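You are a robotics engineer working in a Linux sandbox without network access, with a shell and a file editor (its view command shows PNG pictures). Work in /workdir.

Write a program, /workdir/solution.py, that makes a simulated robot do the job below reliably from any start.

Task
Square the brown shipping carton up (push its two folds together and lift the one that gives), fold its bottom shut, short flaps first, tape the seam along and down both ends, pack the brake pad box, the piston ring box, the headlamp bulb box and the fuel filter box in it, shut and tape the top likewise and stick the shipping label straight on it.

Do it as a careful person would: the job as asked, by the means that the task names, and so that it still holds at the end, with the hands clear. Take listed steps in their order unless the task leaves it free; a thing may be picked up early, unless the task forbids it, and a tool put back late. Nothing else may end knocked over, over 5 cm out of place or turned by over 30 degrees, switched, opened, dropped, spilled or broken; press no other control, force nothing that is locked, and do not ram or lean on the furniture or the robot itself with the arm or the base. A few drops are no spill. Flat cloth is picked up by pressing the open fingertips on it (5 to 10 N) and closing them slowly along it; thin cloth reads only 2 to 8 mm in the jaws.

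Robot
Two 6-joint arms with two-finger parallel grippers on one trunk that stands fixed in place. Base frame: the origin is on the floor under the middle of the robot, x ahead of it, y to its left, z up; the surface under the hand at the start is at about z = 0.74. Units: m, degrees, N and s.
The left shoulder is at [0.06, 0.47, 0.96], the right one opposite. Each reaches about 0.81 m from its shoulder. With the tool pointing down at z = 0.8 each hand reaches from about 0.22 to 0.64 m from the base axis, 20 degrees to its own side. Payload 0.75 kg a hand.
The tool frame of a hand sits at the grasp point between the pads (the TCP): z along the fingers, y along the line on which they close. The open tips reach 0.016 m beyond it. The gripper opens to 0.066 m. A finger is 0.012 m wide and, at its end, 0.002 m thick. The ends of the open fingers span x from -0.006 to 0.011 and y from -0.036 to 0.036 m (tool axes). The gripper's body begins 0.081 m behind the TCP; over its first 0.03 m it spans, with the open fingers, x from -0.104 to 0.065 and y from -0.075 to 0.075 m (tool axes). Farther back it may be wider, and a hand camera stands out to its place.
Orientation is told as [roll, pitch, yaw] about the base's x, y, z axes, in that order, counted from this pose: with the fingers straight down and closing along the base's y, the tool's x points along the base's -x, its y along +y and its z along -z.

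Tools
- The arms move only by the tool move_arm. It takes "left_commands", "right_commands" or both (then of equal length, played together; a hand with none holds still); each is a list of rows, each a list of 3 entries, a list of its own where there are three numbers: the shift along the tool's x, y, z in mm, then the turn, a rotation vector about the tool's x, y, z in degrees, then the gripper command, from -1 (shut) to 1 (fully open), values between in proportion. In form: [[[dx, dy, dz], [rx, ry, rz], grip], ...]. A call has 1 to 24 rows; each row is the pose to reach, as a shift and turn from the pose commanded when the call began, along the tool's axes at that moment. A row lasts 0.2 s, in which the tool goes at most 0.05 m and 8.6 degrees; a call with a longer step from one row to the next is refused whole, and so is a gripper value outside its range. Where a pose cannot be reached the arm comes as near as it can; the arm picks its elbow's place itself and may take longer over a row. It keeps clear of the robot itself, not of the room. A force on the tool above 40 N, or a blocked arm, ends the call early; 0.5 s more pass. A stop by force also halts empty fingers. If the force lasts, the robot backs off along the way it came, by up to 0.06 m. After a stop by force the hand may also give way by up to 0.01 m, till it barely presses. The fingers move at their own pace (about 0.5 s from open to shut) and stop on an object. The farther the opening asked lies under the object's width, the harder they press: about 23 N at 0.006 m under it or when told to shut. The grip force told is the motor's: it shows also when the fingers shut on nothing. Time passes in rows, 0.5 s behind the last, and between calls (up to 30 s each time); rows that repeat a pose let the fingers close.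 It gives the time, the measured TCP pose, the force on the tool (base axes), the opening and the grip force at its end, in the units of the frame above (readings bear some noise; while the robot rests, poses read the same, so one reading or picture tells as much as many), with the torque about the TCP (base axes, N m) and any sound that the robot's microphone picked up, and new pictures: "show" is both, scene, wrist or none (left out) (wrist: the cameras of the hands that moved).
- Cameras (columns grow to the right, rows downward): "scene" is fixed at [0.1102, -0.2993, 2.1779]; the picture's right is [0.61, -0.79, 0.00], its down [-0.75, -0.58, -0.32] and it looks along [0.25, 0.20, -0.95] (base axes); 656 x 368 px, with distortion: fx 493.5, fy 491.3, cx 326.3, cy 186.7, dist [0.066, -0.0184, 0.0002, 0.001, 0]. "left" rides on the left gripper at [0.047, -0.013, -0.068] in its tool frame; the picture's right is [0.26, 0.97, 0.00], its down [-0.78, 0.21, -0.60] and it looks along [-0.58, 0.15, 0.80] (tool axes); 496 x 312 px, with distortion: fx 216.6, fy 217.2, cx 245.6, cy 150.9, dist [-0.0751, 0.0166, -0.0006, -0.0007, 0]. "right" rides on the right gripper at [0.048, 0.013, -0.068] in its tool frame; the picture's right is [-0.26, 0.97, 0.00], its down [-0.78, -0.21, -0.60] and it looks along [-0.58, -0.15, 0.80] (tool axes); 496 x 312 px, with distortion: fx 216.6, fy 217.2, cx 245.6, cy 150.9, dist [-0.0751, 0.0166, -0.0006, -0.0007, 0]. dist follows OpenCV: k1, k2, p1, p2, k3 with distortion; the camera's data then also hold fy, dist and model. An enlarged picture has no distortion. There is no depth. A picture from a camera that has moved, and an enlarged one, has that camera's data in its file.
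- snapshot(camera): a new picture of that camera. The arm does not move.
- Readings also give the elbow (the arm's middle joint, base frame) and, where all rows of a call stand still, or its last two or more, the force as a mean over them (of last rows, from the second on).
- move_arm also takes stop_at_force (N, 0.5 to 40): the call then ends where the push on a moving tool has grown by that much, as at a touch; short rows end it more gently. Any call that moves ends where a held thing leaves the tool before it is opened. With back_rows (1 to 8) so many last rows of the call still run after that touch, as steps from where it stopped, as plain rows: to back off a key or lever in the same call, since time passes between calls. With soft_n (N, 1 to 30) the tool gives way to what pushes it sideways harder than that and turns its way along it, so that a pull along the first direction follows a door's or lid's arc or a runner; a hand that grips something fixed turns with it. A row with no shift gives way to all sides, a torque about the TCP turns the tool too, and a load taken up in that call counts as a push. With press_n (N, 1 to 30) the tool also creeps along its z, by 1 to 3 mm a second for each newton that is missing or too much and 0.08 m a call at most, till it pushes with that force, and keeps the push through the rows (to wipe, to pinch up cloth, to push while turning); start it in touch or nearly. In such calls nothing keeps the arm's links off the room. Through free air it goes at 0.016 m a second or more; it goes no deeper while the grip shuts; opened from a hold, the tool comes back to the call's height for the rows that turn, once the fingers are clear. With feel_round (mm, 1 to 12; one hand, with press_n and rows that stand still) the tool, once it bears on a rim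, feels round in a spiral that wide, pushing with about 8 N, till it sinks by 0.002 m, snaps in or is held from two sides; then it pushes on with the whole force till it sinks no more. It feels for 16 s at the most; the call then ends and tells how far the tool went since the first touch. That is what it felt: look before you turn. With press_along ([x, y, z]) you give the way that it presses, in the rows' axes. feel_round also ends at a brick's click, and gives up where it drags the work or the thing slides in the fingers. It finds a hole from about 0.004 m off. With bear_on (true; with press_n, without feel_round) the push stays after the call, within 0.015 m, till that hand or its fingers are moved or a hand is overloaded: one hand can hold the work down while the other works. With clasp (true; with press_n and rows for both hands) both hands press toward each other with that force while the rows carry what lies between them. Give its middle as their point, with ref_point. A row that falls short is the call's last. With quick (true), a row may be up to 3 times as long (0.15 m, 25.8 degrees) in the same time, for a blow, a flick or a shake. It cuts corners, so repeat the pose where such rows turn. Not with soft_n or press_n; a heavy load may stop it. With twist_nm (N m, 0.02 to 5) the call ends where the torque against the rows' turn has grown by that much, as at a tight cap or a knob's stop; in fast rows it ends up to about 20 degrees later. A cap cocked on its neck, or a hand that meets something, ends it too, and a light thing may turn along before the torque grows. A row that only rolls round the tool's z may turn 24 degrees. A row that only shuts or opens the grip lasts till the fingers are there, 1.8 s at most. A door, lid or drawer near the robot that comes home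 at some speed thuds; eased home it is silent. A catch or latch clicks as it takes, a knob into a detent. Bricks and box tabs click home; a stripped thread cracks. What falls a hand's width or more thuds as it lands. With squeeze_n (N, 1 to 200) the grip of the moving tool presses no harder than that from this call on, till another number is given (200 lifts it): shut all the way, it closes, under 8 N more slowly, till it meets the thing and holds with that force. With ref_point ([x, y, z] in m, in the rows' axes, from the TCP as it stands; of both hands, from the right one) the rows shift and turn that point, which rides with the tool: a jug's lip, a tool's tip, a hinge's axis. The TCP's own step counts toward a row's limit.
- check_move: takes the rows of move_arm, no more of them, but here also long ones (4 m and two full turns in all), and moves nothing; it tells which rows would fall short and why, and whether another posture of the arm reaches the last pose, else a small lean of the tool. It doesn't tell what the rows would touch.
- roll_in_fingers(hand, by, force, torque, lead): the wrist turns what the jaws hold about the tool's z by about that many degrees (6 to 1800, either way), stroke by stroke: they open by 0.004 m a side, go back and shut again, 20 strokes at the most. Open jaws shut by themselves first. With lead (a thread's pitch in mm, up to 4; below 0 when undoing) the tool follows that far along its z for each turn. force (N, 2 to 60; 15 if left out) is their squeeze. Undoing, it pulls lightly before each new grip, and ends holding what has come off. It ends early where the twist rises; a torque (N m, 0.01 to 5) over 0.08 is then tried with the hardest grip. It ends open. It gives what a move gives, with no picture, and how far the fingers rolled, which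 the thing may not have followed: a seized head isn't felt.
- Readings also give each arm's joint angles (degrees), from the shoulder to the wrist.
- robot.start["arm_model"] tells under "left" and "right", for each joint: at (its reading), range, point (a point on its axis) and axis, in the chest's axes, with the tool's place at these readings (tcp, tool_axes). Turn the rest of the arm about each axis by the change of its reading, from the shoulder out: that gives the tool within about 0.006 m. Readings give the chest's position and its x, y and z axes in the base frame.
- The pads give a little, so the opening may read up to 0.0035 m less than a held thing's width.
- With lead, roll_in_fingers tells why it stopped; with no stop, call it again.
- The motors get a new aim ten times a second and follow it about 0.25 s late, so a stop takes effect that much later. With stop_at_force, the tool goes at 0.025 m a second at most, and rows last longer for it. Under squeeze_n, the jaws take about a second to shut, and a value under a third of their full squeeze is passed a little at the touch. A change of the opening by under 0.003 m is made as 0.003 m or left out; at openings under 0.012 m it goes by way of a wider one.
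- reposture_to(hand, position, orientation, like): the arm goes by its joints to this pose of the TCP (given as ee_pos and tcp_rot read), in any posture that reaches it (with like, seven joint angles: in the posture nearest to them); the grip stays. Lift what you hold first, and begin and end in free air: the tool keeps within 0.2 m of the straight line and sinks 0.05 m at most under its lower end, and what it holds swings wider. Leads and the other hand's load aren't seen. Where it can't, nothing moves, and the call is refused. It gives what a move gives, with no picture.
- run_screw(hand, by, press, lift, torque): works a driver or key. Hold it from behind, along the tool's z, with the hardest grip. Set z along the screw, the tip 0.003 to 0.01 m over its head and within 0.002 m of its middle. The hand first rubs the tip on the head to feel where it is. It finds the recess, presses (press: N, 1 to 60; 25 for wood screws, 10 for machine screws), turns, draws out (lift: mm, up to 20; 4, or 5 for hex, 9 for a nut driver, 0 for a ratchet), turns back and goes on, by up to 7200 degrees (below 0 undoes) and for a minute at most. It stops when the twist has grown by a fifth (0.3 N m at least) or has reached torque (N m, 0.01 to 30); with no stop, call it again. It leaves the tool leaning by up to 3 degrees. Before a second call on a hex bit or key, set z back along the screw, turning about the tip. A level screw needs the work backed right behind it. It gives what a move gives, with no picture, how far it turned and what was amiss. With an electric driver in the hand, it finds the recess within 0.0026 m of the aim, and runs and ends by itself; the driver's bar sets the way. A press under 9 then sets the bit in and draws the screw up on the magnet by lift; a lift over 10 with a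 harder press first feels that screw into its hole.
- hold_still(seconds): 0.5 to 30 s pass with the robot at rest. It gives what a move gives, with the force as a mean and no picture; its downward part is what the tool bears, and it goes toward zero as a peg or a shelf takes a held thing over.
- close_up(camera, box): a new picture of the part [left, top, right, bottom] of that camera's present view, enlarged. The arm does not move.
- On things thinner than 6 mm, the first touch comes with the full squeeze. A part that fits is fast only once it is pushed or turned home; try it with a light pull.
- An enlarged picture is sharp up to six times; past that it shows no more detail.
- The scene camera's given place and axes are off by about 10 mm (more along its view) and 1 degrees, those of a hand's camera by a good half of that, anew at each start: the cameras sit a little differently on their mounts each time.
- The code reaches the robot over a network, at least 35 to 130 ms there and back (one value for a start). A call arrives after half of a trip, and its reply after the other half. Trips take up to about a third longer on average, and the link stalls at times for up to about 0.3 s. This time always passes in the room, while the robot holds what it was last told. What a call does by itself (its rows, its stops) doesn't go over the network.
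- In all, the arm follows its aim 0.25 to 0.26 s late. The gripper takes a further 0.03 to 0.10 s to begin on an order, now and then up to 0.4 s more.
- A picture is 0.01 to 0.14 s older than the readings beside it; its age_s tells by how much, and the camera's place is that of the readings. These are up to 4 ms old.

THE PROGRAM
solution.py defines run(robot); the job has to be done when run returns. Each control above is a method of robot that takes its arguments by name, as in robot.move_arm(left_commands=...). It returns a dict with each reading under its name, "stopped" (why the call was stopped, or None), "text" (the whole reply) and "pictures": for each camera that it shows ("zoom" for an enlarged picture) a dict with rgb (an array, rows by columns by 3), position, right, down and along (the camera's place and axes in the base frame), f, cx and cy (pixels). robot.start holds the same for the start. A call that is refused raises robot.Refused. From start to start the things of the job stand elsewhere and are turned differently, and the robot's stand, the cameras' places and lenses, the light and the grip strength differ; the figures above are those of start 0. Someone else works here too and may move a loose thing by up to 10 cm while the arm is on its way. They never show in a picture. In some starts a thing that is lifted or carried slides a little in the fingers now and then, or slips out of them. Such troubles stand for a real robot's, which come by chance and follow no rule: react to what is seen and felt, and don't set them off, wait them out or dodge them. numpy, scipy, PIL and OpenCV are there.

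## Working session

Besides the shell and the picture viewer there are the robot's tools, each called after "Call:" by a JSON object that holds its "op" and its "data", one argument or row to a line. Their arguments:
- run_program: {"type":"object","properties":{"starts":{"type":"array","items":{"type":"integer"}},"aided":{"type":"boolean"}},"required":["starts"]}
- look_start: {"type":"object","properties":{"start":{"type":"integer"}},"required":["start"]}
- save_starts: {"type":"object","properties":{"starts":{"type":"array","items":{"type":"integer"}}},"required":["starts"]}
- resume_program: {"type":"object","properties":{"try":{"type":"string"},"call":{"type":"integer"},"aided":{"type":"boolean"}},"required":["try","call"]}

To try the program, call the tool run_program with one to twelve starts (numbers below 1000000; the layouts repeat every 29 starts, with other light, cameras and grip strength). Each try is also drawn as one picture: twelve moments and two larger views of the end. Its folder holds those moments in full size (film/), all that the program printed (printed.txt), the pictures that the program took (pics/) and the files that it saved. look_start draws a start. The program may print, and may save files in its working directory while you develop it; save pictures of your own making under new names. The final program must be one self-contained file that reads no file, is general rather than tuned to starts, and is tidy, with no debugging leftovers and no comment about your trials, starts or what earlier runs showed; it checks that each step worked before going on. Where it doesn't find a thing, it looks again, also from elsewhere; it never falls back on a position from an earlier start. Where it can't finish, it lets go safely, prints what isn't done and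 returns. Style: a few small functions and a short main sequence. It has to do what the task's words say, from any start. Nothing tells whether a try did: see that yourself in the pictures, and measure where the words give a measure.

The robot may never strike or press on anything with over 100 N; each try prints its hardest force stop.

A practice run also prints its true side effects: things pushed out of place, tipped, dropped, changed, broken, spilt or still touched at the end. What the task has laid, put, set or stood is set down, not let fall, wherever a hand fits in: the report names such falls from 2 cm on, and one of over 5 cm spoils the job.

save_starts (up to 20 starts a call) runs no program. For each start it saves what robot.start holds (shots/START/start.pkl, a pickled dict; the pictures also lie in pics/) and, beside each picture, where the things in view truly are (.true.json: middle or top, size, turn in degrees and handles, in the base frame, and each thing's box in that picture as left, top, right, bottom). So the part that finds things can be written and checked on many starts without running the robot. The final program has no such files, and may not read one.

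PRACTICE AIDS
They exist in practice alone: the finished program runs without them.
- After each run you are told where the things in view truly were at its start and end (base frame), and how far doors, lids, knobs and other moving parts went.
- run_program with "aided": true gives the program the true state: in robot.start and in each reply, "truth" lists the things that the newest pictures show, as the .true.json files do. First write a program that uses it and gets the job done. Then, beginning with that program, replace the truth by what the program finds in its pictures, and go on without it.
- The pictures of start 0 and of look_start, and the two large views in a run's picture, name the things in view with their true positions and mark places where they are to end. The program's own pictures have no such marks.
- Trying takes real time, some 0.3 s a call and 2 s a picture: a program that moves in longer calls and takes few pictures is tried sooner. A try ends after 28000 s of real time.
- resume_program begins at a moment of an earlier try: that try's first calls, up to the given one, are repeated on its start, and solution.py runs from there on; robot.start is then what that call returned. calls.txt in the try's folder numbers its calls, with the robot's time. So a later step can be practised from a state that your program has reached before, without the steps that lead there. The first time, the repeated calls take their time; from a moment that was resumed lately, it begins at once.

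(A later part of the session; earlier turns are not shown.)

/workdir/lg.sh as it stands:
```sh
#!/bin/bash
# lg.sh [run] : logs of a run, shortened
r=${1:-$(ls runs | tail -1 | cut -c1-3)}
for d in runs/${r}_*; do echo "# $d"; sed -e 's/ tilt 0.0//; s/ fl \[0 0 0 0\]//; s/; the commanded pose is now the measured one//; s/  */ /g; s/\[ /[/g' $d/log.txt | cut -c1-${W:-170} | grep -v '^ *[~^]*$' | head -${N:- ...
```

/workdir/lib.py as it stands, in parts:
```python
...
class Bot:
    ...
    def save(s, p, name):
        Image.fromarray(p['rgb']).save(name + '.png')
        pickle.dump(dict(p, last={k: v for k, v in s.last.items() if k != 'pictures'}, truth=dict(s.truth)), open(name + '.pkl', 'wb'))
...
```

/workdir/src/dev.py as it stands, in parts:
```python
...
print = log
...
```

Call:
{"op": "run_program", "data": {
  "starts": [3,8,15],
  "aided": true
}}

```text
start 3: the program ran to its end; ended at 636 s after 484 calls; force stops 2, the hardest at 54 N; side effects: none; picture: runs/129_start3/film.png
truly, at the start (base frame, m): brake pad box middle [0.435, -0.424, 0.764], turned -17.0 degrees; brown shipping carton inside top [0.37, -0.008, 0.828], turned -96.0 degrees; piston ring box middle [0.412, -0.522, 0.76], turned -10.0 degrees; headlamp bulb box middle [0.581, -0.458, 0.769], turned -12.0 degrees; fuel filter box middle [0.558, -0.556, 0.768], turned -15.0 degrees; shipping label middle [0.504, 0.413, 0.824], turned -92.0 degrees; brown shipping carton left bottom flap middle [0.328, 0.032, 0.749], turned to 0.0 degrees (shut 90.0, open 0.0); brown shipping carton front bottom flap middle [0.321, -0.003, 0.742], turned to 0.0 degrees (shut 90.0, open 0.0); brown shipping carton left wall middle [0.418, 0.022, 0.749], turned to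 2.0 degrees (shut 90.0, open 0.0); brown shipping carton left top flap middle [0.507, 0.013, 0.749], turned to 0.0 degrees (shut 90.0, open 0.0); brown shipping carton front top flap middle [0.508, -0.022, 0.742], turned to 0.0 degrees (shut 90.0, open 0.0); brown shipping carton back bottom flap middle [0.304, -0.172, 0.752], turned to 0.0 degrees (shut 90.0, open 0.0); brown shipping carton back wall middle [0.397, -0.182, 0.752], turned to 178.0 degrees (shut 90.0, open 0.0); brown shipping carton right wall middle [0.393, -0.217, 0.745], turned to 2.0 degrees (shut 90.0, open 0.0); brown shipping carton back top flap middle [0.49, -0.191, 0.752], turned to 0.0 degrees (shut 90.0, open 0.0); spares board middle [0.507, -0.492, 0.75], turned -103.0 degrees
truly, at the end (base frame, m): brown shipping carton middle [0.368, -0.075, 0.792], turned -157.0 degrees; brake pad box middle [0.341, -0.021, 0.762], turned 29.0 degrees; brown shipping carton inside top [0.334, 0.005, 0.748], turned -157.0 degrees; piston ring box middle [0.311, 0.052, 0.757], turned 24.0 degrees; headlamp bulb box middle [0.581, -0.458, 0.769], turned -12.0 degrees; fuel filter box middle [0.558, -0.556, 0.768], turned -15.0 degrees; shipping label middle [0.504, 0.414, 0.824], turned -92.0 degrees; brown shipping carton back top flap middle [0.289, 0.098, 0.884], turned to -22.6 degrees (shut 90.0, open 0.0); brown shipping carton right top flap middle [0.219, -0.043, 0.883], turned to 0.6 degrees (shut 90.0, open 0.0); brown shipping carton left top flap middle [0.444, 0.051, 0.883], turned to 0.0 degrees (shut 90.0, open 0.0); brown shipping carton back wall middle [0.295, 0.083, 0.793], turned to 92.2 degrees (shut 90.0, open 0.0)
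truly, parts that move: brown shipping carton left bottom flap turns from 90 (shut) to 0 (open) degrees: 0 at the start, 0 to 145.3 on the way, 89.7 at the end; brown shipping carton front bottom flap turns from 90 (shut) to 0 (open) degrees: 0 at the start, -46.1 to 90.3 on the way, 89.8 at the end; brown shipping carton left wall turns from 90 (shut) to 0 (open) degrees: 2 at the start, 2 to 135 on the way, 87.8 at the end; brown shipping carton left top flap turns from 90 (shut) to 0 (open) degrees: 0 at the start, 0 to 0 on the way, 0 at the end; brown shipping carton front top flap turns from 90 (shut) to 0 (open) degrees: 0 at the start, -40.8 to 131.6 on the way, 78.9 at the end; brown shipping carton back bottom flap turns from 90 (shut) to 0 (open) degrees: 0 at the start, -42.5 to 90.3 on the way, 89.8 at the end; brown shipping carton back wall turns from 90 (shut) to 0 (open) degrees: 178 at the start, 45 to 178 on the way, 92.2 at the end; brown shipping carton right wall turns from 90 (shut) to 0 (open) degrees: 2 at the start, 2 to 135 on the way, 87.8 at the end

start 8: the program ran to its end; ended at 362 s after 206 calls; force stops 0; side effects: none; picture: runs/129_start8/film.png
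truly, at the start (base frame, m): brake pad box middle [0.626, -0.402, 0.764], turned -176.0 degrees; brown shipping carton inside top [0.43, 0.08, 0.828], turned -91.0 degrees; piston ring box middle [0.613, -0.303, 0.76], turned -169.0 degrees; headlamp bulb box middle [0.477, -0.422, 0.769], turned -171.0 degrees; fuel filter box middle [0.464, -0.323, 0.768], turned -174.0 degrees; shipping label middle [0.588, 0.519, 0.824], turned -91.0 degrees; brown shipping carton left bottom flap middle [0.385, 0.116, 0.749], turned to 0.0 degrees (shut 90.0, open 0.0); brown shipping carton front bottom flap middle [0.381, 0.081, 0.742], turned to 0.0 degrees (shut 90.0, open 0.0); brown shipping carton back bottom flap middle [0.379, -0.089, 0.752], turned to 0.0 degrees (shut 90.0, open 0.0); brown shipping carton left wall middle [0.475, 0.115, 0.749], turned to 2.0 degrees (shut 90.0, open 0.0); brown shipping carton back wall middle [0.472, -0.09, 0.752], turned to 178.0 degrees (shut 90.0, open 0.0); brown shipping carton left top flap middle [0.565, 0.113, 0.749], turned to 0.0 degrees (shut 90.0, open 0.0); brown shipping carton front top flap middle [0.569, 0.078, 0.742], turned to 0.0 degrees (shut 90.0, open 0.0); brown shipping carton back top flap middle [0.566, -0.092, 0.752], turned to 0.0 degrees (shut 90.0, open 0.0); red tape gun middle [0.524, 0.373, 0.778], turned -1.0 degrees; spares board middle [0.535, -0.364, 0.75], turned 98.0 degrees
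truly, at the end (base frame, m): brown shipping carton inside top [0.467, 0.16, 0.828], turned -97.0 degrees; piston ring box middle [0.613, -0.303, 0.76], turned -169.0 degrees; headlamp bulb box middle [0.477, -0.422, 0.769], turned -171.0 degrees; fuel filter box middle [0.464, -0.323, 0.768], turned -174.0 degrees; shipping label middle [0.588, 0.519, 0.824], turned -91.0 degrees; red tape gun middle [0.524, 0.373, 0.778], turned -1.0 degrees; tape board middle [0.527, 0.438, 0.75], turned -91.0 degrees; label feeder middle [0.614, 0.519, 0.786], turned -91.0 degrees; brown shipping carton left wall middle [0.524, 0.261, 0.828], turned to 80.0 degrees (shut 90.0, open 0.0); brown shipping carton left bottom flap middle [0.435, 0.27, 0.827], turned to 1.9 degrees (shut 90.0, open 0.0); brown shipping carton left top flap middle [0.614, 0.25, 0.828], turned to 0.0 degrees (shut 90.0, open 0.0); brown shipping carton back wall middle [0.508, 0.125, 0.913], turned to 100.0 degrees (shut 90.0, open 0.0); brown shipping carton back bottom flap middle [0.415, 0.137, 0.912], turned to 1.6 degrees (shut 90.0, open 0.0); brown shipping carton back top flap middle [0.601, 0.114, 0.913], turned to 0.1 degrees (shut 90.0, open 0.0); brown shipping carton front bottom flap middle [0.418, 0.166, 0.743], turned to 1.2 degrees (shut 90.0, open 0.0); brown shipping carton right wall middle [0.495, 0.019, 0.827], turned to 80.0 degrees (shut 90.0, open 0.0)
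truly, parts that move: brown shipping carton left bottom flap turns from 90 (shut) to 0 (open) degrees: 0 at the start, 0 to 2.4 on the way, 1.9 at the end; brown shipping carton front bottom flap turns from 90 (shut) to 0 (open) degrees: 0 at the start, 0 to 1.2 on the way, 1.2 at the end; brown shipping carton back bottom flap turns from 90 (shut) to 0 (open) degrees: 0 at the start, 0 to 2.1 on the way, 1.6 at the end; brown shipping carton left wall turns from 90 (shut) to 0 (open) degrees: 2 at the start, 2 to 130.9 on the way, 80 at the end; brown shipping carton back wall turns from 90 (shut) to 0 (open) degrees: 178 at the start, 49.1 to 178 on the way, 100 at the end; brown shipping carton left top flap turns from 90 (shut) to 0 (open) degrees: 0 at the start, 0 to 0 on the way, 0 at the end; brown shipping carton front top flap turns from 90 (shut) to 0 (open) degrees: 0 at the start, 0 to 0.1 on the way, 0.1 at the end; brown shipping carton back top flap turns from 90 (shut) to 0 (open) degrees: 0 at the start, 0 to 0.1 on the way, 0.1 at the end

start 15: the program ran to its end; ended at 549 s after 438 calls; force stops 0; side effects: none; picture: runs/129_start15/film.png
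truly, at the start (base frame, m): brake pad box middle [0.449, -0.461, 0.764], turned -91.0 degrees; brown shipping carton inside top [0.301, -0.066, 0.828], turned -87.0 degrees; piston ring box middle [0.349, -0.467, 0.76], turned -84.0 degrees; headlamp bulb box middle [0.458, -0.611, 0.769], turned -86.0 degrees; fuel filter box middle [0.358, -0.617, 0.768], turned -89.0 degrees; shipping label middle [0.468, 0.368, 0.824], turned -87.0 degrees; brown shipping carton left bottom flap middle [0.254, -0.033, 0.749], turned to 0.0 degrees (shut 90.0, open 0.0); brown shipping carton left wall middle [0.344, -0.029, 0.749], turned to 2.0 degrees (shut 90.0, open 0.0); brown shipping carton front bottom flap middle [0.252, -0.069, 0.742], turned to 0.0 degrees (shut 90.0, open 0.0); brown shipping carton left top flap middle [0.434, -0.025, 0.749], turned to 0.0 degrees (shut 90.0, open 0.0); brown shipping carton front top flap middle [0.439, -0.06, 0.742], turned to 0.0 degrees (shut 90.0, open 0.0); brown shipping carton back bottom flap middle [0.26, -0.238, 0.752], turned to 0.0 degrees (shut 90.0, open 0.0); brown shipping carton back wall middle [0.354, -0.234, 0.752], turned to 178.0 degrees (shut 90.0, open 0.0); brown shipping carton back top flap middle [0.447, -0.229, 0.752], turned to 0.0 degrees (shut 90.0, open 0.0); red tape gun middle [0.415, 0.218, 0.778], turned 3.0 degrees; spares board middle [0.404, -0.549, 0.75], turned -177.0 degrees
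truly, at the end (base frame, m): brown shipping carton middle [0.417, -0.126, 0.876], turned -91.0 degrees; brake pad box middle [0.449, -0.461, 0.764], turned -91.0 degrees; brown shipping carton inside top [0.503, -0.127, 0.921], turned -91.0 degrees; piston ring box middle [0.349, -0.467, 0.76], turned -84.0 degrees; headlamp bulb box middle [0.458, -0.611, 0.769], turned -86.0 degrees; fuel filter box middle [0.358, -0.617, 0.768], turned -89.0 degrees; shipping label middle [0.468, 0.368, 0.824], turned -87.0 degrees; brown shipping carton left bottom flap middle [0.503, -0.052, 0.922], turned to 91.1 degrees (shut 90.0, open 0.0); brown shipping carton left wall middle [0.505, -0.008, 0.876], turned to 87.7 degrees (shut 90.0, open 0.0); brown shipping carton front bottom flap middle [0.46, -0.126, 0.927], turned to 89.9 degrees (shut 90.0, open 0.0); brown shipping carton left top flap middle [0.505, -0.01, 0.787], turned to 1.5 degrees (shut 90.0, open 0.0); brown shipping carton back bottom flap middle [0.547, -0.134, 0.927], turned to 89.9 degrees (shut 90.0, open 0.0); orange work t-shirt middle [0.432, -0.893, 0.788], its own corners (two of the hem, then the upper outer ends) [[0.431, -0.765, 0.754], [0.457, -0.901, 0.746], [0.31, -0.79, 0.745], [0.497, -0.814, 0.745]], the middle of its top edge [0.403, -1.022, 0.749], 13% lying open; red tape gun middle [0.423, 0.21, 0.778], turned -3.0 degrees; laundry basket middle [0.415, -0.895, 0.782], turned -90.0 degrees; brown shipping carton back wall middle [0.59, -0.135, 0.876], turned to 92.3 degrees (shut 90.0, open 0.0)
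truly, parts that move: brown shipping carton left bottom flap turns from 90 (shut) to 0 (open) degrees: 0 at the start, 0 to 154.4 on the way, 91.1 at the end; brown shipping carton left wall turns from 90 (shut) to 0 (open) degrees: 2 at the start, 2 to 135 on the way, 87.7 at the end; brown shipping carton front bottom flap turns from 90 (shut) to 0 (open) degrees: 0 at the start, -46.8 to 90.3 on the way, 89.9 at the end; brown shipping carton left top flap turns from 90 (shut) to 0 (open) degrees: 0 at the start, 0 to 1.7 on the way, 1.5 at the end; brown shipping carton front top flap turns from 90 (shut) to 0 (open) degrees: 0 at the start, -2 to 5 on the way, 0.6 at the end; brown shipping carton back bottom flap turns from 90 (shut) to 0 (open) degrees: 0 at the start, -44.7 to 90.3 on the way, 89.9 at the end; brown shipping carton back wall turns from 90 (shut) to 0 (open) degrees: 178 at the start, 45 to 178 on the way, 92.3 at the end; brown shipping carton back top flap turns from 90 (shut) to 0 (open) degrees: 0 at the start, -1.5 to 2.8 on the way, 1.7 at the end
```

```bash
cd /workdir; N=250 W=170 ./lg.sh | sed -e 's/ F\[[^]]*\]//g; s/ g0//g'
```

```text
# runs/129_start15
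== 0 survey call 1 t=0.0
== 1 square_up call 6 t=7.5
14 look (0.349,-0.147) az 93 sh 2 lying 
Trying again to square the carton up: the folds did not give
32 look (0.354,-0.141) az 93 sh 2 lying 
52 look (0.363,-0.136) az 95 sh 90 lying 
== 2 stand_up call 52 t=94.8
54 look (0.363,-0.136) az 95 sh 90 lying 
72 look (0.338,-0.040) az 44 sh 74 fl [0 0 -2 0] 
== 3 spread call 72 t=124.5
74 look (0.338,-0.040) az 44 sh 74 fl [0 0 -2 0] 
95 look (0.334,-0.040) az 36 sh 97 fl [0 0 -23 -25] 
== 4 fold_short_flaps call 95 t=170.3
97 look (0.334,-0.040) az 36 sh 97 fl [0 0 -23 -25] 
126 look (0.332,-0.040) az 36 sh 88 fl [88 92 -23 -25] 
== 5 fold_long_flaps call 126 t=219.7
128 look (0.332,-0.040) az 36 sh 88 fl [88 92 -23 -25] 
130 look (0.332,-0.040) az 36 sh 88 fl [88 92 -23 -25] 
160 look (0.331,-0.025) az 33 sh 88 fl [90 92 90 90] 
170 look (0.332,-0.026) az 33 sh 88 fl [90 92 89 90] 
== 6 take_gun call 170 t=271.8
== 7 tape_seam call 186 t=303.9
== 8 put_gun_back call 270 t=396.0
== 9 tip_over call 278 t=412.1
282 look (0.334,-0.030) az 33 sh 88 fl [90 92 89 90] 
 284 L [155 178 26] R [-359 -691 117] (0.334,-0.030) az 33 sh 88 fl [90 92 90 90] 
 293 reached L [151 60 64] R [-151 60 58] 
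 296 reached L [151 59 8] R [-151 60 3] 
 298 L [139 61 -6] R [-118 66 4] (0.327,-0.036) az 34 sh 88 fl [90 92 90 90] 
 300 R [-117 66 4] (0.325,-0.034) az 33 sh 88 fl [90 92 90 90] 
 302 (0.324,-0.034) az 33 sh 88 fl [90 92 90 90] 
 304 L [138 62 20] R [-117 64 19] (0.325,-0.036) az 33 sh 88 tilt 6.2 z 0.889 fl [90 92 90 90] 
 306 L [140 60 26] R [-122 60 24] (0.372,-0.065) az 50 sh 88 tilt 8.0 z 0.893 fl [90 92 90 90] 
 308 L [140 55 27] R [-125 60 27] (0.409,-0.096) az 68 sh 88 tilt 8.6 z 0.894 fl [90 92 90 90] 
 310 L [138 50 26] R [-128 62 23] (0.452,-0.129) az 91 sh 88 tilt 8.0 z 0.896 fl [90 92 90 90] 
 312 L [136 52 32] R [-130 62 33] (0.459,-0.126) az 95 sh 88 tilt 10.3 z 0.898 
 314 L [135 55 55] R [-130 58 51] (0.476,-0.130) az 91 sh 88 tilt 17.9 z 0.908 
 316 L [133 55 76] R [-132 53 64] (0.484,-0.130) az 90 sh 88 tilt 25.4 z 0.915 
 318 L [131 54 91] R [-133 47 75] (0.489,-0.129) az 89 sh 88 tilt 33.3 z 0.918 
 320 L [136 56 51] R [-128 53 63] (0.495,-0.134) az 89 sh 88 tilt 25.7 z 0.9 
 322 L [137 61 26] R [-128 63 28] (0.502,-0.132) az 90 sh 88 tilt 8.1 z 0.894 
 324 L [137 60 11] R [-127 65 11] (0.503,-0.132) az 90 sh 88 tilt 4.5 z 0.887 
 326 L [137 59 9] R [-127 65 8] (0.505,-0.131) az 91 sh 88 tilt 4.8 z 0.886 
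 328 L [138 59 5] R [-126 67 4] (0.504,-0.130) az 91 sh 88 tilt 3.7 z 0.884 
 330 L [155 56 10] R [-145 72 6] (0.504,-0.129) az 92 sh 88 
 332 L [176 59 99] R [-161 72 96] 
335 look (0.504,-0.129) az 92 sh 88 fl [0 91 90 90] 
 337 L [175 59 101] R [-640 185 95] 
 344 reached L [151 61 64] R [-152 61 60] 
 346 reached L [151 60 6] R [-151 60 4] 
 348 L [144 60 5] R [-130 64 3] (0.512,-0.135) az 93 sh 88 
 350 L [144 59 6] (0.513,-0.136) az 92 sh 88 
 352 (0.514,-0.137) az 92 sh 88 
 354 L [144 59 13] R [-130 63 17] (0.508,-0.135) az 93 sh 88 tilt 3.1 z 0.883 
 356 L [142 57 16] R [-129 63 22] (0.487,-0.133) az 94 sh 88 tilt 4.3 z 0.886 
 358 L [141 56 23] R [-128 62 27] (0.470,-0.133) az 92 sh 88 tilt 6.7 z 0.888 
 360 L [137 53 38] R [-128 61 30] (0.447,-0.129) az 93 sh 88 tilt 10.5 z 0.892 
 362 L [137 54 42] R [-128 61 35] (0.457,-0.129) az 92 sh 88 tilt 12.6 z 0.893 
 364 L [137 54 55] R [-127 60 48] (0.474,-0.131) az 91 sh 88 tilt 18.6 z 0.898 
 366 L [137 51 69] R [-127 54 65] (0.483,-0.132) az 91 sh 88 tilt 27.9 z 0.901 
 368 L [138 45 79] R [-127 47 76] (0.486,-0.132) az 90 sh 88 tilt 36.2 z 0.902 
 370 L [138 54 59] R [-126 55 59] (0.496,-0.133) az 89 sh 88 tilt 25.3 z 0.896 
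 372 L [138 65 22] R [-126 65 28] (0.505,-0.131) az 89 sh 88 tilt 6.0 z 0.888 
 374 L [138 65 10] R [-126 65 11] (0.506,-0.131) az 89 sh 88 tilt 1.4 z 0.88 
 376 L [138 66 7] R [-126 66 5] (0.506,-0.132) az 89 sh 88 
 378 L [138 67 3] (0.506,-0.130) az 90 sh 88 
 380 L [157 68 9] R [-145 66 6] 
 382 L [175 70 98] R [-161 66 97] 
385 look (0.506,-0.130) az 90 sh 88 fl [0 91 90 90] 
 387 R [-644 154 97] 
 394 reached L [150 61 65] R [-151 60 59] 
 399 reached L [151 60 9] R [-150 61 2] 
 401 L [144 59 7] R [-130 63 3] (0.513,-0.136) az 90 sh 88 
 403 L [144 59 7] (0.514,-0.137) az 90 sh 88 
 405 (0.514,-0.138) az 89 sh 88 
 407 L [145 60 10] R [-129 62 17] (0.509,-0.137) az 89 sh 88 tilt 3.1 z 0.883 
 409 L [143 58 16] R [-128 62 25] (0.491,-0.132) az 89 sh 88 tilt 4.6 z 0.887 
 411 L [142 56 23] R [-127 62 28] (0.471,-0.128) az 91 sh 88 tilt 6.4 z 0.889 
 413 L [138 54 33] R [-127 61 25] (0.448,-0.126) az 91 sh 88 tilt 8.4 z 0.889 
 415 L [137 55 36] R [-127 61 31] (0.456,-0.126) az 92 sh 88 tilt 11.0 z 0.891 
 417 L [137 54 53] R [-128 58 50] (0.473,-0.127) az 92 sh 88 tilt 19.1 z 0.897 
 419 L [136 51 76] R [-128 53 64] (0.481,-0.128) az 91 sh 88 tilt 27.2 z 0.905 
 421 L [137 41 82] R [-127 43 78] (0.483,-0.129) az 91 sh 88 tilt 39.6 z 0.9 
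 423 L [137 50 61] R [-127 52 59] (0.493,-0.129) az 91 sh 88 tilt 28.1 z 0.895 
 425 L [138 63 21] R [-126 63 26] (0.503,-0.130) az 89 sh 88 tilt 6.0 z 0.888 
 427 L [137 64 8] R [-126 63 11] (0.504,-0.130) az 89 sh 88 tilt 1.5 z 0.88 
 429 L [137 64 6] R [-126 64 5] (0.504,-0.130) az 89 sh 88 
 431 (0.503,-0.130) az 89 sh 88 
 433 L [155 64 10] R [-144 65 6] 
 435 L [172 66 98] R [-164 62 94] 
438 look (0.503,-0.130) az 89 sh 88 fl [0 91 90 90] 
job)
 File "solution.py", line 958, in tip_over
 job.until(lambda: job.look(before, tumbled).based, lambda: lay_down(job), 'tip the carton over')
 File "solution.py", line 497, in until
 raise Trouble(f'could not {what}')
<run_path>.Trouble: could not tip the carton over
== end call 438 t 549.2
# runs/129_start3
== 0 survey call 1 t=0.0
== 1 square_up call 6 t=4.4
8 look (0.405,-0.097) az 84 sh 2 lying 
28 look (0.425,-0.075) az 83 sh 90 lying 
== 2 stand_up call 28 t=48.7
30 look (0.425,-0.075) az 83 sh 90 lying 
47 look (0.340,0.015) az 47 sh 77 fl [-1 0 -2 0] 
== 3 spread call 47 t=75.3
50 look (0.340,0.015) az 47 sh 77 fl [-1 0 -2 0] 
72 look (0.348,0.017) az 42 sh 90 fl [-1 0 -22 -24] 
== 4 fold_short_flaps call 72 t=116.8
74 look (0.348,0.017) az 42 sh 90 fl [-1 0 -22 -24] 
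101 look (0.345,0.018) az 42 sh 88 fl [89 86 -22 -24] 
== 5 fold_long_flaps call 101 t=158.5
103 look (0.345,0.018) az 42 sh 88 fl [89 86 -22 -24] 
105 look (0.345,0.018) az 42 sh 88 fl [89 86 -22 -24] 
135 look (0.338,0.017) az 31 sh 88 
147 look (0.335,0.021) az 31 sh 88 
== 6 take_gun call 147 t=211.0
== 7 tape_seam call 163 t=244.1
== 8 put_gun_back call 240 t=325.4
== 9 tip_over call 248 t=341.7
251 look (0.338,0.018) az 31 sh 88 
 253 L [173 183 25] R [21 -163 118] (0.338,0.018) az 31 sh 88 
 262 reached L [152 61 63] R [-151 59 58] 
 266 reached L [152 61 8] R [-152 60 4] (0.337,0.018) az 31 sh 88 
 268 L [126 62 -6] R [-128 60 4] 
 270 L [114 60 -5] R [-122 57 6] (0.338,0.018) az 31 sh 88 
 272 L [114 60 -2] (0.338,0.019) az 31 sh 88 tilt 1.0 z 0.878 
 274 L [112 58 22] R [-123 56 11] (0.338,0.020) az 31 sh 88 tilt 5.7 z 0.89 
 276 L [111 62 27] R [-123 54 29] (0.370,-0.006) az 46 sh 88 tilt 9.3 z 0.894 
 278 L [111 68 27] R [-124 55 32] (0.411,-0.033) az 63 sh 88 tilt 10.1 z 0.893 
 280 L [110 80 28] R [-124 58 24] (0.455,-0.066) az 83 sh 88 tilt 6.8 z 0.892 
 282 L [112 78 34] R [-125 58 34] (0.469,-0.064) az 85 sh 88 tilt 10.9 z 0.897 
 284 L [110 76 53] R [-126 57 47] (0.486,-0.061) az 86 sh 88 tilt 17.8 z 0.907 
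 286 L [107 69 76] R [-128 51 62] (0.492,-0.058) az 86 sh 88 tilt 28.6 z 0.916 
 288 L [104 31 134] R [-131 12 122] (0.463,-0.053) az 85 sh 88 lying tilt 19.3 z 0.902 
 290 L [110 30 101] R [-127 10 109] (0.462,-0.058) az 85 sh 88 lying tilt 18.3 z 0.879 
 292 L [111 15 75] R [-128 -4 77] (0.448,-0.057) az 85 sh 88 lying tilt 6.0 z 0.848 
 294 L [110 8 63] R [-128 -11 63] (0.441,-0.056) az 85 sh 88 lying 
 296 L [112 8 57] R [-127 -11 57] (0.442,-0.057) az 85 sh 88 lying 
 298 L [118 9 49] R [-128 -14 50] (0.439,-0.061) az 85 sh 88 lying 
 300 L [136 12 56] R [-147 -13 51] 
 302 L [164 15 148] R [-171 -15 142] 
304 look (0.439,-0.061) az 85 sh 92 lying based 
== 10 stand_up call 304 t=392.5
306 look (0.439,-0.061) az 85 sh 92 lying based 
324 look (0.385,0.014) az 41 sh 92 based fl [1 0 -1 1] 
== 11 spread call 324 t=419.9
328 look (0.385,0.014) az 41 sh 92 based fl [1 0 -1 1] 
349 look (0.387,0.015) az 43 sh 92 based fl [1 0 -21 -22] 
== 12 pack call 349 t=456.1
352 look (0.387,0.015) az 43 sh 92 based fl [1 0 -21 -22] 
371 look (0.387,0.015) az 43 sh 92 based fl [1 0 -21 -22] pad [1 -41 -31] y1
375 look (0.387,0.015) az 43 sh 92 based fl [1 0 -21 -22] pad [1 -41 -31] y1
Trying again to pack the piston ring box: the fingers missed the piston ring box
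389 look (0.387,0.015) az 43 sh 92 based fl [1 0 -21 -22] pad [1 -41 -31] y1
413 look (0.387,0.015) az 43 sh 92 based fl [1 0 -21 -22] pad [2 -43 -31] y2 ring [0 39 -35] y-1
 NOTE 419 stopped in row 4 (right hand): the force on the tool passed its limit at 54 N (the readings are from after the stop)
 NOTE 420 stopped in row 13 (right hand): the force on the tool passed its limit at 43 N (the readings are from after the stop)
Trying again to pack the piston ring box: stopped in row 13 (right hand): the force on the tool passed its limit at 43 N (the readings are from after the stop)
426 look (0.341,0.047) az 34 sh 92 based fl [1 0 -11 -22] pad [2 -42 -31] y2 ring [0 40 -35] y-1
Trying again to pack the piston ring box: the fingers did not get past the box
482 look (0.331,0.004) az 23 sh 92 based fl [1 0 -11 -23] pad [-1 -27 -31] y6 ring [0 52 -36] y1 t3
 step(job)
 File "solution.py", line 1044, in pack
 job.until(lambda: packed(job, name), lambda: put_in(job, name), f'pack the {name}', tries=4)
 File "solution.py", line 497, in until
 raise Trouble(f'could not {what}')
<run_path>.Trouble: could not pack the piston ring box
== end call 484 t 635.0
# runs/129_start8
== 0 survey call 1 t=0.0
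== 1 square_up call 5 t=2.6
8 look (0.474,-0.005) az 89 sh 2 lying 
28 look (0.480,0.043) az 84 sh 80 lying 
47 look (0.483,0.061) az 83 sh 80 lying 
66 look (0.482,0.069) az 82 sh 80 lying fl [0 0 0 1] 
87 look (0.487,0.085) az 81 sh 80 lying fl [0 0 0 1] 
107 look (0.488,0.095) az 80 sh 80 lying fl [0 0 1 1] 
126 look (0.489,0.099) az 80 sh 80 lying fl [0 0 1 1] 
147 look (0.493,0.111) az 80 sh 80 lying fl [0 0 2 1] 
166 look (0.504,0.134) az 80 sh 80 lying fl [0 1 2 1] 
187 look (0.508,0.138) az 82 sh 80 lying fl [0 2 2 1] 
206 look (0.510,0.140) az 83 sh 80 lying fl [0 2 2 1] 
ear - 90) < 7, lambda: squeeze_open(job, next(gaps), next(rises)),
 'square the carton up', tries=10)
 File "solution.py", line 497, in until
 raise Trouble(f'could not {what}')
<run_path>.Trouble: could not square the carton up
== end call 206 t 362.0
```

```bash
cd /workdir && python3 - <<'E'
from PIL import Image
import glob,os
fs=[f'runs/129_start15/pics/{n:03d}_scene.png' for n in (296,302,310,318)]
fs=[f for f in fs if os.path.exists(f)]; print(fs, sorted(os.listdir('runs/129_start15/pics'))[::12])
m=Image.new('RGB',(1280,900))
for k,f in enumerate(fs): m.paste(Image.open(f).crop((190,40,390,180)).resize((640,450),Image.LANCZOS),(640*(k%2),450*(k//2)))
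m.save('v/m.png')
E
```

```text
[] ['000_left.json', '007_scene.json', '065_zoom.json', '091_zoom.json', '152_zoom.json', '188_zoom.json', '242_zoom.json', '318_zoom.json', '338_scene.json', '350_scene.json', '362_scene.json', '373_scene.json', '390_scene.json', '402_scene.json', '414_scene.json', '430_scene.json', '445_scene.json', '457_scene.json', '469_scene.json']
```

```bash
cd /workdir && ls runs/129_start15/pics | grep png | sed -n 40,70p | tr '\n' ' '; python3 - <<'E'
from PIL import Image
import glob,os
al=sorted(glob.glob('runs/129_start15/pics/*_scene.png')); al=[f for f in al if int(os.path.basename(f)[:3])>=330]
fs=[al[k] for k in (2,4,9,13)]; print(fs)
m=Image.new('RGB',(1280,900))
for k,f in enumerate(fs): m.paste(Image.open(f).crop((190,40,390,180)).resize((640,450),Image.LANCZOS),(640*(k%2),450*(k//2)))
m.save('v/m.png')
E
```

```text
286_scene.png 287_zoom.png 317_scene.png 318_zoom.png 320_scene.png 329_scene.png 332_scene.png 334_scene.png 336_scene.png 338_scene.png 340_scene.png 342_scene.png 344_scene.png 346_scene.png 348_scene.png 350_scene.png 352_scene.png 354_scene.png 356_scene.png 358_scene.png 360_scene.png 362_scene.png 364_scene.png 366_scene.png 368_scene.png 370_scene.png 371_zoom.png 373_scene.png 380_scene.png 382_scene.png 384_scene.png ['runs/129_start15/pics/336_scene.png', 'runs/129_start15/pics/340_scene.png', 'runs/129_start15/pics/350_scene.png', 'runs/129_start15/pics/358_scene.png']
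```

View /workdir/v/m.png

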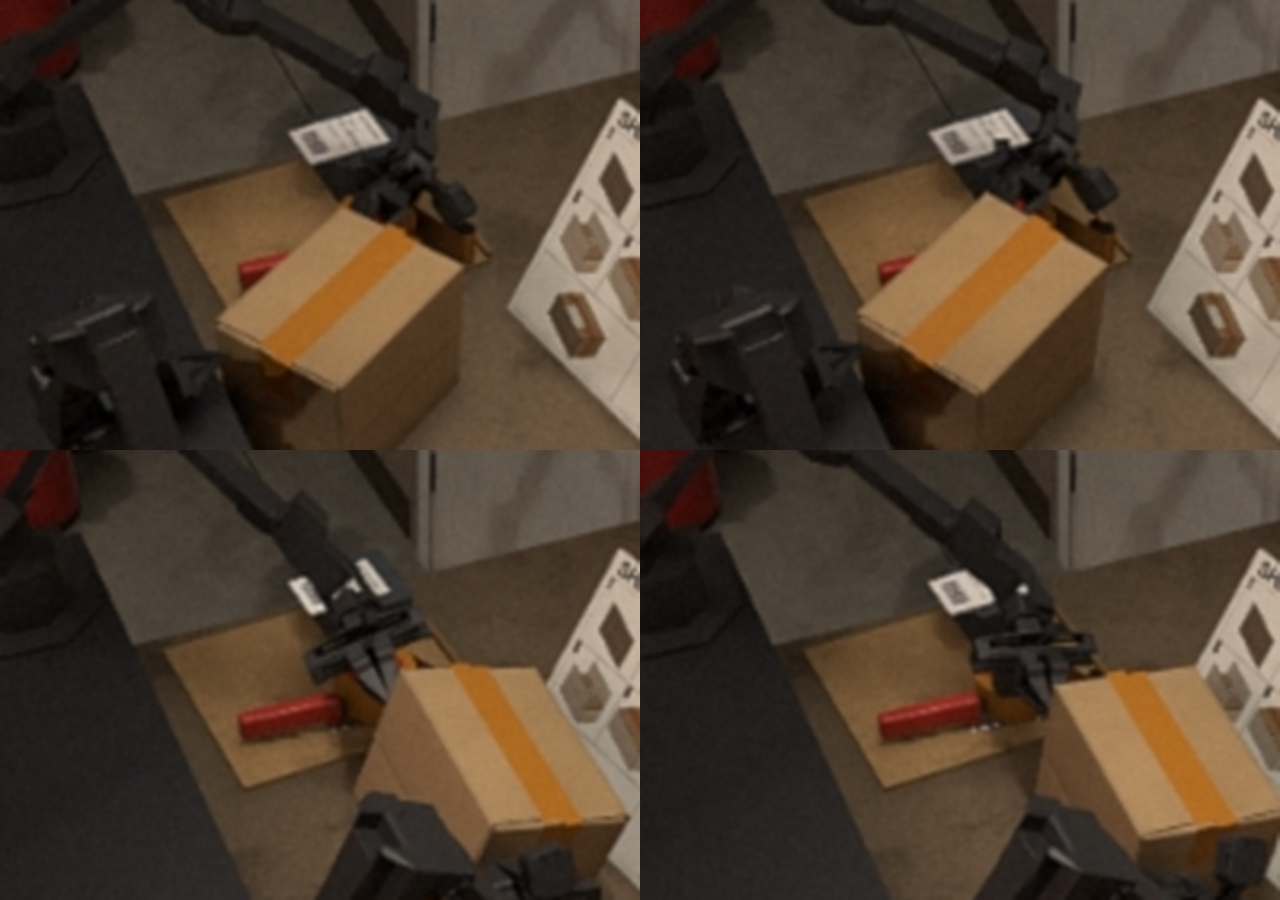

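```bash
cd /workdir && ls shots/3 shots/3/pics; python3 - <<'E'
import json,pickle
for c in ('scene','right'):
    t=json.load(open(f'shots/3/pics/000_{c}.true.json')); 
    t=t if isinstance(t,list) else t.get('things',t)
    print(c,len(t))
    for x in t[:30]:
        if c=='scene' or True: print('  ',json.dumps(x)[:260])
print(open('shots/3/pics/000_right.json').read())
s=pickle.load(open('shots/3/start.pkl','rb')); print(s.keys()); print({k:(v if k!='rgb' else v.shape) for k,v in s['pictures']['right'].items()})
E
```

```text
shots/3:
pics
start.pkl

shots/3/pics:
000_left.json
000_left.png
000_left.true.json
000_right.json
000_right.png
000_right.true.json
000_scene.json
000_scene.png
000_scene.true.json
scene 16
   {"name": "brake pad box", "centre": [0.435, -0.424, 0.764], "size": [0.085, 0.052, 0.03], "yaw": -17.0, "tilt": 0, "foot_top_z": [0.749, 0.779], "box": [443, 180, 480, 222]}
   {"name": "brown shipping carton inside", "top": [0.37, -0.008, 0.828], "size": [0.228, 0.158], "yaw": -96.0}
   {"name": "piston ring box", "centre": [0.412, -0.522, 0.76], "size": [0.075, 0.055, 0.022], "yaw": -10.0, "tilt": 0, "foot_top_z": [0.749, 0.771], "box": [484, 198, 518, 236]}
   {"name": "headlamp bulb box", "centre": [0.581, -0.458, 0.769], "size": [0.078, 0.04, 0.04], "yaw": -12.0, "tilt": 0, "foot_top_z": [0.749, 0.789], "box": [466, 128, 494, 166]}
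   {"name": "fuel filter box", "centre": [0.558, -0.556, 0.768], "size": [0.088, 0.038, 0.038], "yaw": -15.0, "tilt": 0, "foot_top_z": [0.749, 0.787], "box": [504, 153, 522, 183]}
   {"name": "shipping label", "centre": [0.504, 0.413, 0.824], "size": [0.076, 0.114, 0.0], "yaw": -92.0, "tilt": 0, "foot_top_z": [0.823, 0.825], "box": [103, 87, 148, 135]}
   {"name": "brown shipping carton left bottom flap", "centre": [0.328, 0.032, 0.749], "handles": [[0.291, 0.008, 0.75]], "moves": "turns", "axis": [-0.1, -0.99, 0.03], "pivot": [0.371, 0.027, 0.749], "now": 0.0, "shut_open": [90.0, 0.0], "box": [232, 188, 306, 2
   {"name": "brown shipping carton front bottom flap", "centre": [0.321, -0.003, 0.742], "handles": [[0.29, 0.039, 0.742]], "moves": "turns", "axis": [0.1, 0.99, 0.0], "pivot": [0.364, -0.007, 0.742], "now": 0.0, "shut_open": [90.0, 0.0], "box": [232, 208, 324, 2
   {"name": "brown shipping carton left wall", "centre": [0.418, 0.022, 0.749], "moves": "turns", "axis": [-0.99, 0.1, 0.0], "pivot": [0.409, -0.062, 0.75], "now": 2.0, "shut_open": [90.0, 0.0], "box": [242, 159, 317, 206]}
   {"name": "brown shipping carton left top flap", "centre": [0.507, 0.013, 0.749], "handles": [[0.542, 0.01, 0.749]], "moves": "turns", "axis": [0.1, 0.99, -0.03], "pivot": [0.464, 0.018, 0.749], "now": 0.0, "shut_open": [90.0, 0.0], "box": [280, 129, 326, 171]}
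   {"name": "brown shipping carton front top flap", "centre": [0.508, -0.022, 0.742], "handles": [[0.542, -0.026, 0.742]], "moves": "turns", "axis": [-0.1, -0.99, 0.0], "pivot": [0.465, -0.018, 0.742], "now": 0.0, "shut_open": [90.0, 0.0], "box": [284, 129, 328, 
   {"name": "brown shipping carton back bottom flap", "centre": [0.304, -0.172, 0.752], "handles": [[0.265, -0.207, 0.752]], "moves": "turns", "axis": [-0.1, -0.99, 0.0], "pivot": [0.346, -0.176, 0.752], "now": 0.0, "shut_open": [90.0, 0.0], "box": [298, 208, 401
   {"name": "brown shipping carton back wall", "centre": [0.397, -0.182, 0.752], "moves": "turns", "axis": [-0.99, 0.1, 0.0], "pivot": [0.385, -0.301, 0.75], "now": 178.0, "shut_open": [90.0, 0.0], "box": [306, 169, 412, 233]}
   {"name": "brown shipping carton right wall", "centre": [0.393, -0.217, 0.745], "moves": "turns", "axis": [-0.99, 0.1, 0.0], "pivot": [0.402, -0.132, 0.743], "now": 2.0, "shut_open": [90.0, 0.0]}
   {"name": "brown shipping carton back top flap", "centre": [0.49, -0.191, 0.752], "handles": [[0.525, -0.195, 0.752]], "moves": "turns", "axis": [0.1, 0.99, 0.0], "pivot": [0.447, -0.187, 0.752], "now": 0.0, "shut_open": [90.0, 0.0], "box": [320, 139, 418, 194]
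   {"name": "spares board", "centre": [0.507, -0.492, 0.75], "size": [0.21, 0.34, 0.021], "yaw": -103.0, "tilt": 0, "foot_top_z": [0.74, 0.761], "box": [426, 105, 532, 260]}
right 16
   {"name": "brake pad box", "centre": [0.435, -0.424, 0.764], "size": [0.085, 0.052, 0.03], "yaw": -17.0, "tilt": 0, "foot_top_z": [0.749, 0.779], "box": [238, 21, 279, 84]}
   {"name": "brown shipping carton inside", "top": [0.37, -0.008, 0.828], "size": [0.228, 0.158], "yaw": -96.0}
   {"name": "piston ring box", "centre": [0.412, -0.522, 0.76], "size": [0.075, 0.055, 0.022], "yaw": -10.0, "tilt": 0, "foot_top_z": [0.749, 0.771], "box": [169, 25, 216, 80]}
   {"name": "headlamp bulb box", "centre": [0.581, -0.458, 0.769], "size": [0.078, 0.04, 0.04], "yaw": -12.0, "tilt": 0, "foot_top_z": [0.749, 0.789], "box": [245, 113, 267, 159]}
   {"name": "fuel filter box", "centre": [0.558, -0.556, 0.768], "size": [0.088, 0.038, 0.038], "yaw": -15.0, "tilt": 0, "foot_top_z": [0.749, 0.787], "box": [190, 111, 217, 160]}
   {"name": "shipping label", "centre": [0.504, 0.413, 0.824], "size": [0.076, 0.114, 0.0], "yaw": -92.0, "tilt": 0, "foot_top_z": [0.823, 0.825]}
   {"name": "brown shipping carton left bottom flap", "centre": [0.328, 0.032, 0.749], "handles": [[0.291, 0.008, 0.75]], "moves": "turns", "axis": [-0.1, -0.99, 0.03], "pivot": [0.371, 0.027, 0.749], "now": 0.0, "shut_open": [90.0, 0.0]}
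   {"name": "brown shipping carton front bottom flap", "centre": [0.321, -0.003, 0.742], "handles": [[0.29, 0.039, 0.742]], "moves": "turns", "axis": [0.1, 0.99, 0.0], "pivot": [0.364, -0.007, 0.742], "now": 0.0, "shut_open": [90.0, 0.0]}
   {"name": "brown shipping carton left wall", "centre": [0.418, 0.022, 0.749], "moves": "turns", "axis": [-0.99, 0.1, 0.0], "pivot": [0.409, -0.062, 0.75], "now": 2.0, "shut_open": [90.0, 0.0], "box": [494, -9, 504, 12]}
   {"name": "brown shipping carton left top flap", "centre": [0.507, 0.013, 0.749], "handles": [[0.542, 0.01, 0.749]], "moves": "turns", "axis": [0.1, 0.99, -0.03], "pivot": [0.464, 0.018, 0.749], "now": 0.0, "shut_open": [90.0, 0.0], "box": [466, 10, 504, 71]}
   {"name": "brown shipping carton front top flap", "centre": [0.508, -0.022, 0.742], "handles": [[0.542, -0.026, 0.742]], "moves": "turns", "axis": [-0.1, -0.99, 0.0], "pivot": [0.465, -0.018, 0.742], "now": 0.0, "shut_open": [90.0, 0.0], "box": [465, 14, 504, 7
   {"name": "brown shipping carton back bottom flap", "centre": [0.304, -0.172, 0.752], "handles": [[0.265, -0.207, 0.752]], "moves": "turns", "axis": [-0.1, -0.99, 0.0], "pivot": [0.346, -0.176, 0.752], "now": 0.0, "shut_open": [90.0, 0.0]}
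   {"name": "brown shipping carton back wall", "centre": [0.397, -0.182, 0.752], "moves": "turns", "axis": [-0.99, 0.1, 0.0], "pivot": [0.385, -0.301, 0.75], "now": 178.0, "shut_open": [90.0, 0.0], "box": [329, -18, 504, 40]}
   {"name": "brown shipping carton right wall", "centre": [0.393, -0.217, 0.745], "moves": "turns", "axis": [-0.99, 0.1, 0.0], "pivot": [0.402, -0.132, 0.743], "now": 2.0, "shut_open": [90.0, 0.0], "box": [328, -18, 335, 31]}
   {"name": "brown shipping carton back top flap", "centre": [0.49, -0.191, 0.752], "handles": [[0.525, -0.195, 0.752]], "moves": "turns", "axis": [0.1, 0.99, 0.0], "pivot": [0.447, -0.187, 0.752], "now": 0.0, "shut_open": [90.0, 0.0], "box": [327, 9, 491, 90]}
   {"name": "spares board", "centre": [0.507, -0.492, 0.75], "size": [0.21, 0.34, 0.021], "yaw": -103.0, "tilt": 0, "foot_top_z": [0.74, 0.761], "box": [148, -12, 298, 174]}
{"position": [0.3631, -0.4145, 1.1239], "right": [0.2551, 0.9669, -0.0039], "down": [0.7834, -0.2043, 0.587], "along": [0.5668, -0.1528, -0.8096], "f": 216.6, "cx": 245.6, "cy": 150.9, "fy": 217.2, "dist": [-0.0751, 0.0166, -0.0006, -0.0007, 0], "model": "radial", "age_s": 0.028}
dict_keys(['stopped', 'text', 'time_s', 'left_ee_pos', 'left_tcp_rot', 'left_ft_force', 'left_torque', 'left_finger_gap', 'left_grasp_force', 'left_joint angles', 'left_elbow', 'right_ee_pos', 'right_tcp_rot', 'right_ft_force', 'right_torque', 'right_finger_gap', 'right_grasp_force', 'right_joint angles', 'right_elbow', 'chest position', 'chest axes', 'pictures', 'arm_model'])
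{'position': array([ 0.3631, -0.4145,  1.1239]), 'right': array([ 0.2551,  0.9669, -0.0039]), 'down': array([ 0.7834, -0.2043,  0.587 ]), 'along': array([ 0.5668, -0.1528, -0.8096]), 'f': 216.6, 'cx': 245.6, 'cy': 150.9, 'fy': 217.2, 'dist': array([-0.0751,  0.0166, -0.0006, -0.0007,  0.    ]), 'model': 'radial', 'age_s': 0.028, 'rgb': (312, 496, 3)}
```

```bash
cd /workdir && python3 - <<'E'
from PIL import Image, ImageDraw
m=Image.new('RGB',(5*394,6*221))
for k in range(29):
    im=Image.open(f'shots/{k}/pics/000_scene.png').resize((394,221),Image.LANCZOS); ImageDraw.Draw(im).text((3,3),str(k),fill='cyan'); m.paste(im,(394*(k%5),221*(k//5)))
m.save('v/m.png')
E
```

```text
(no output)
```

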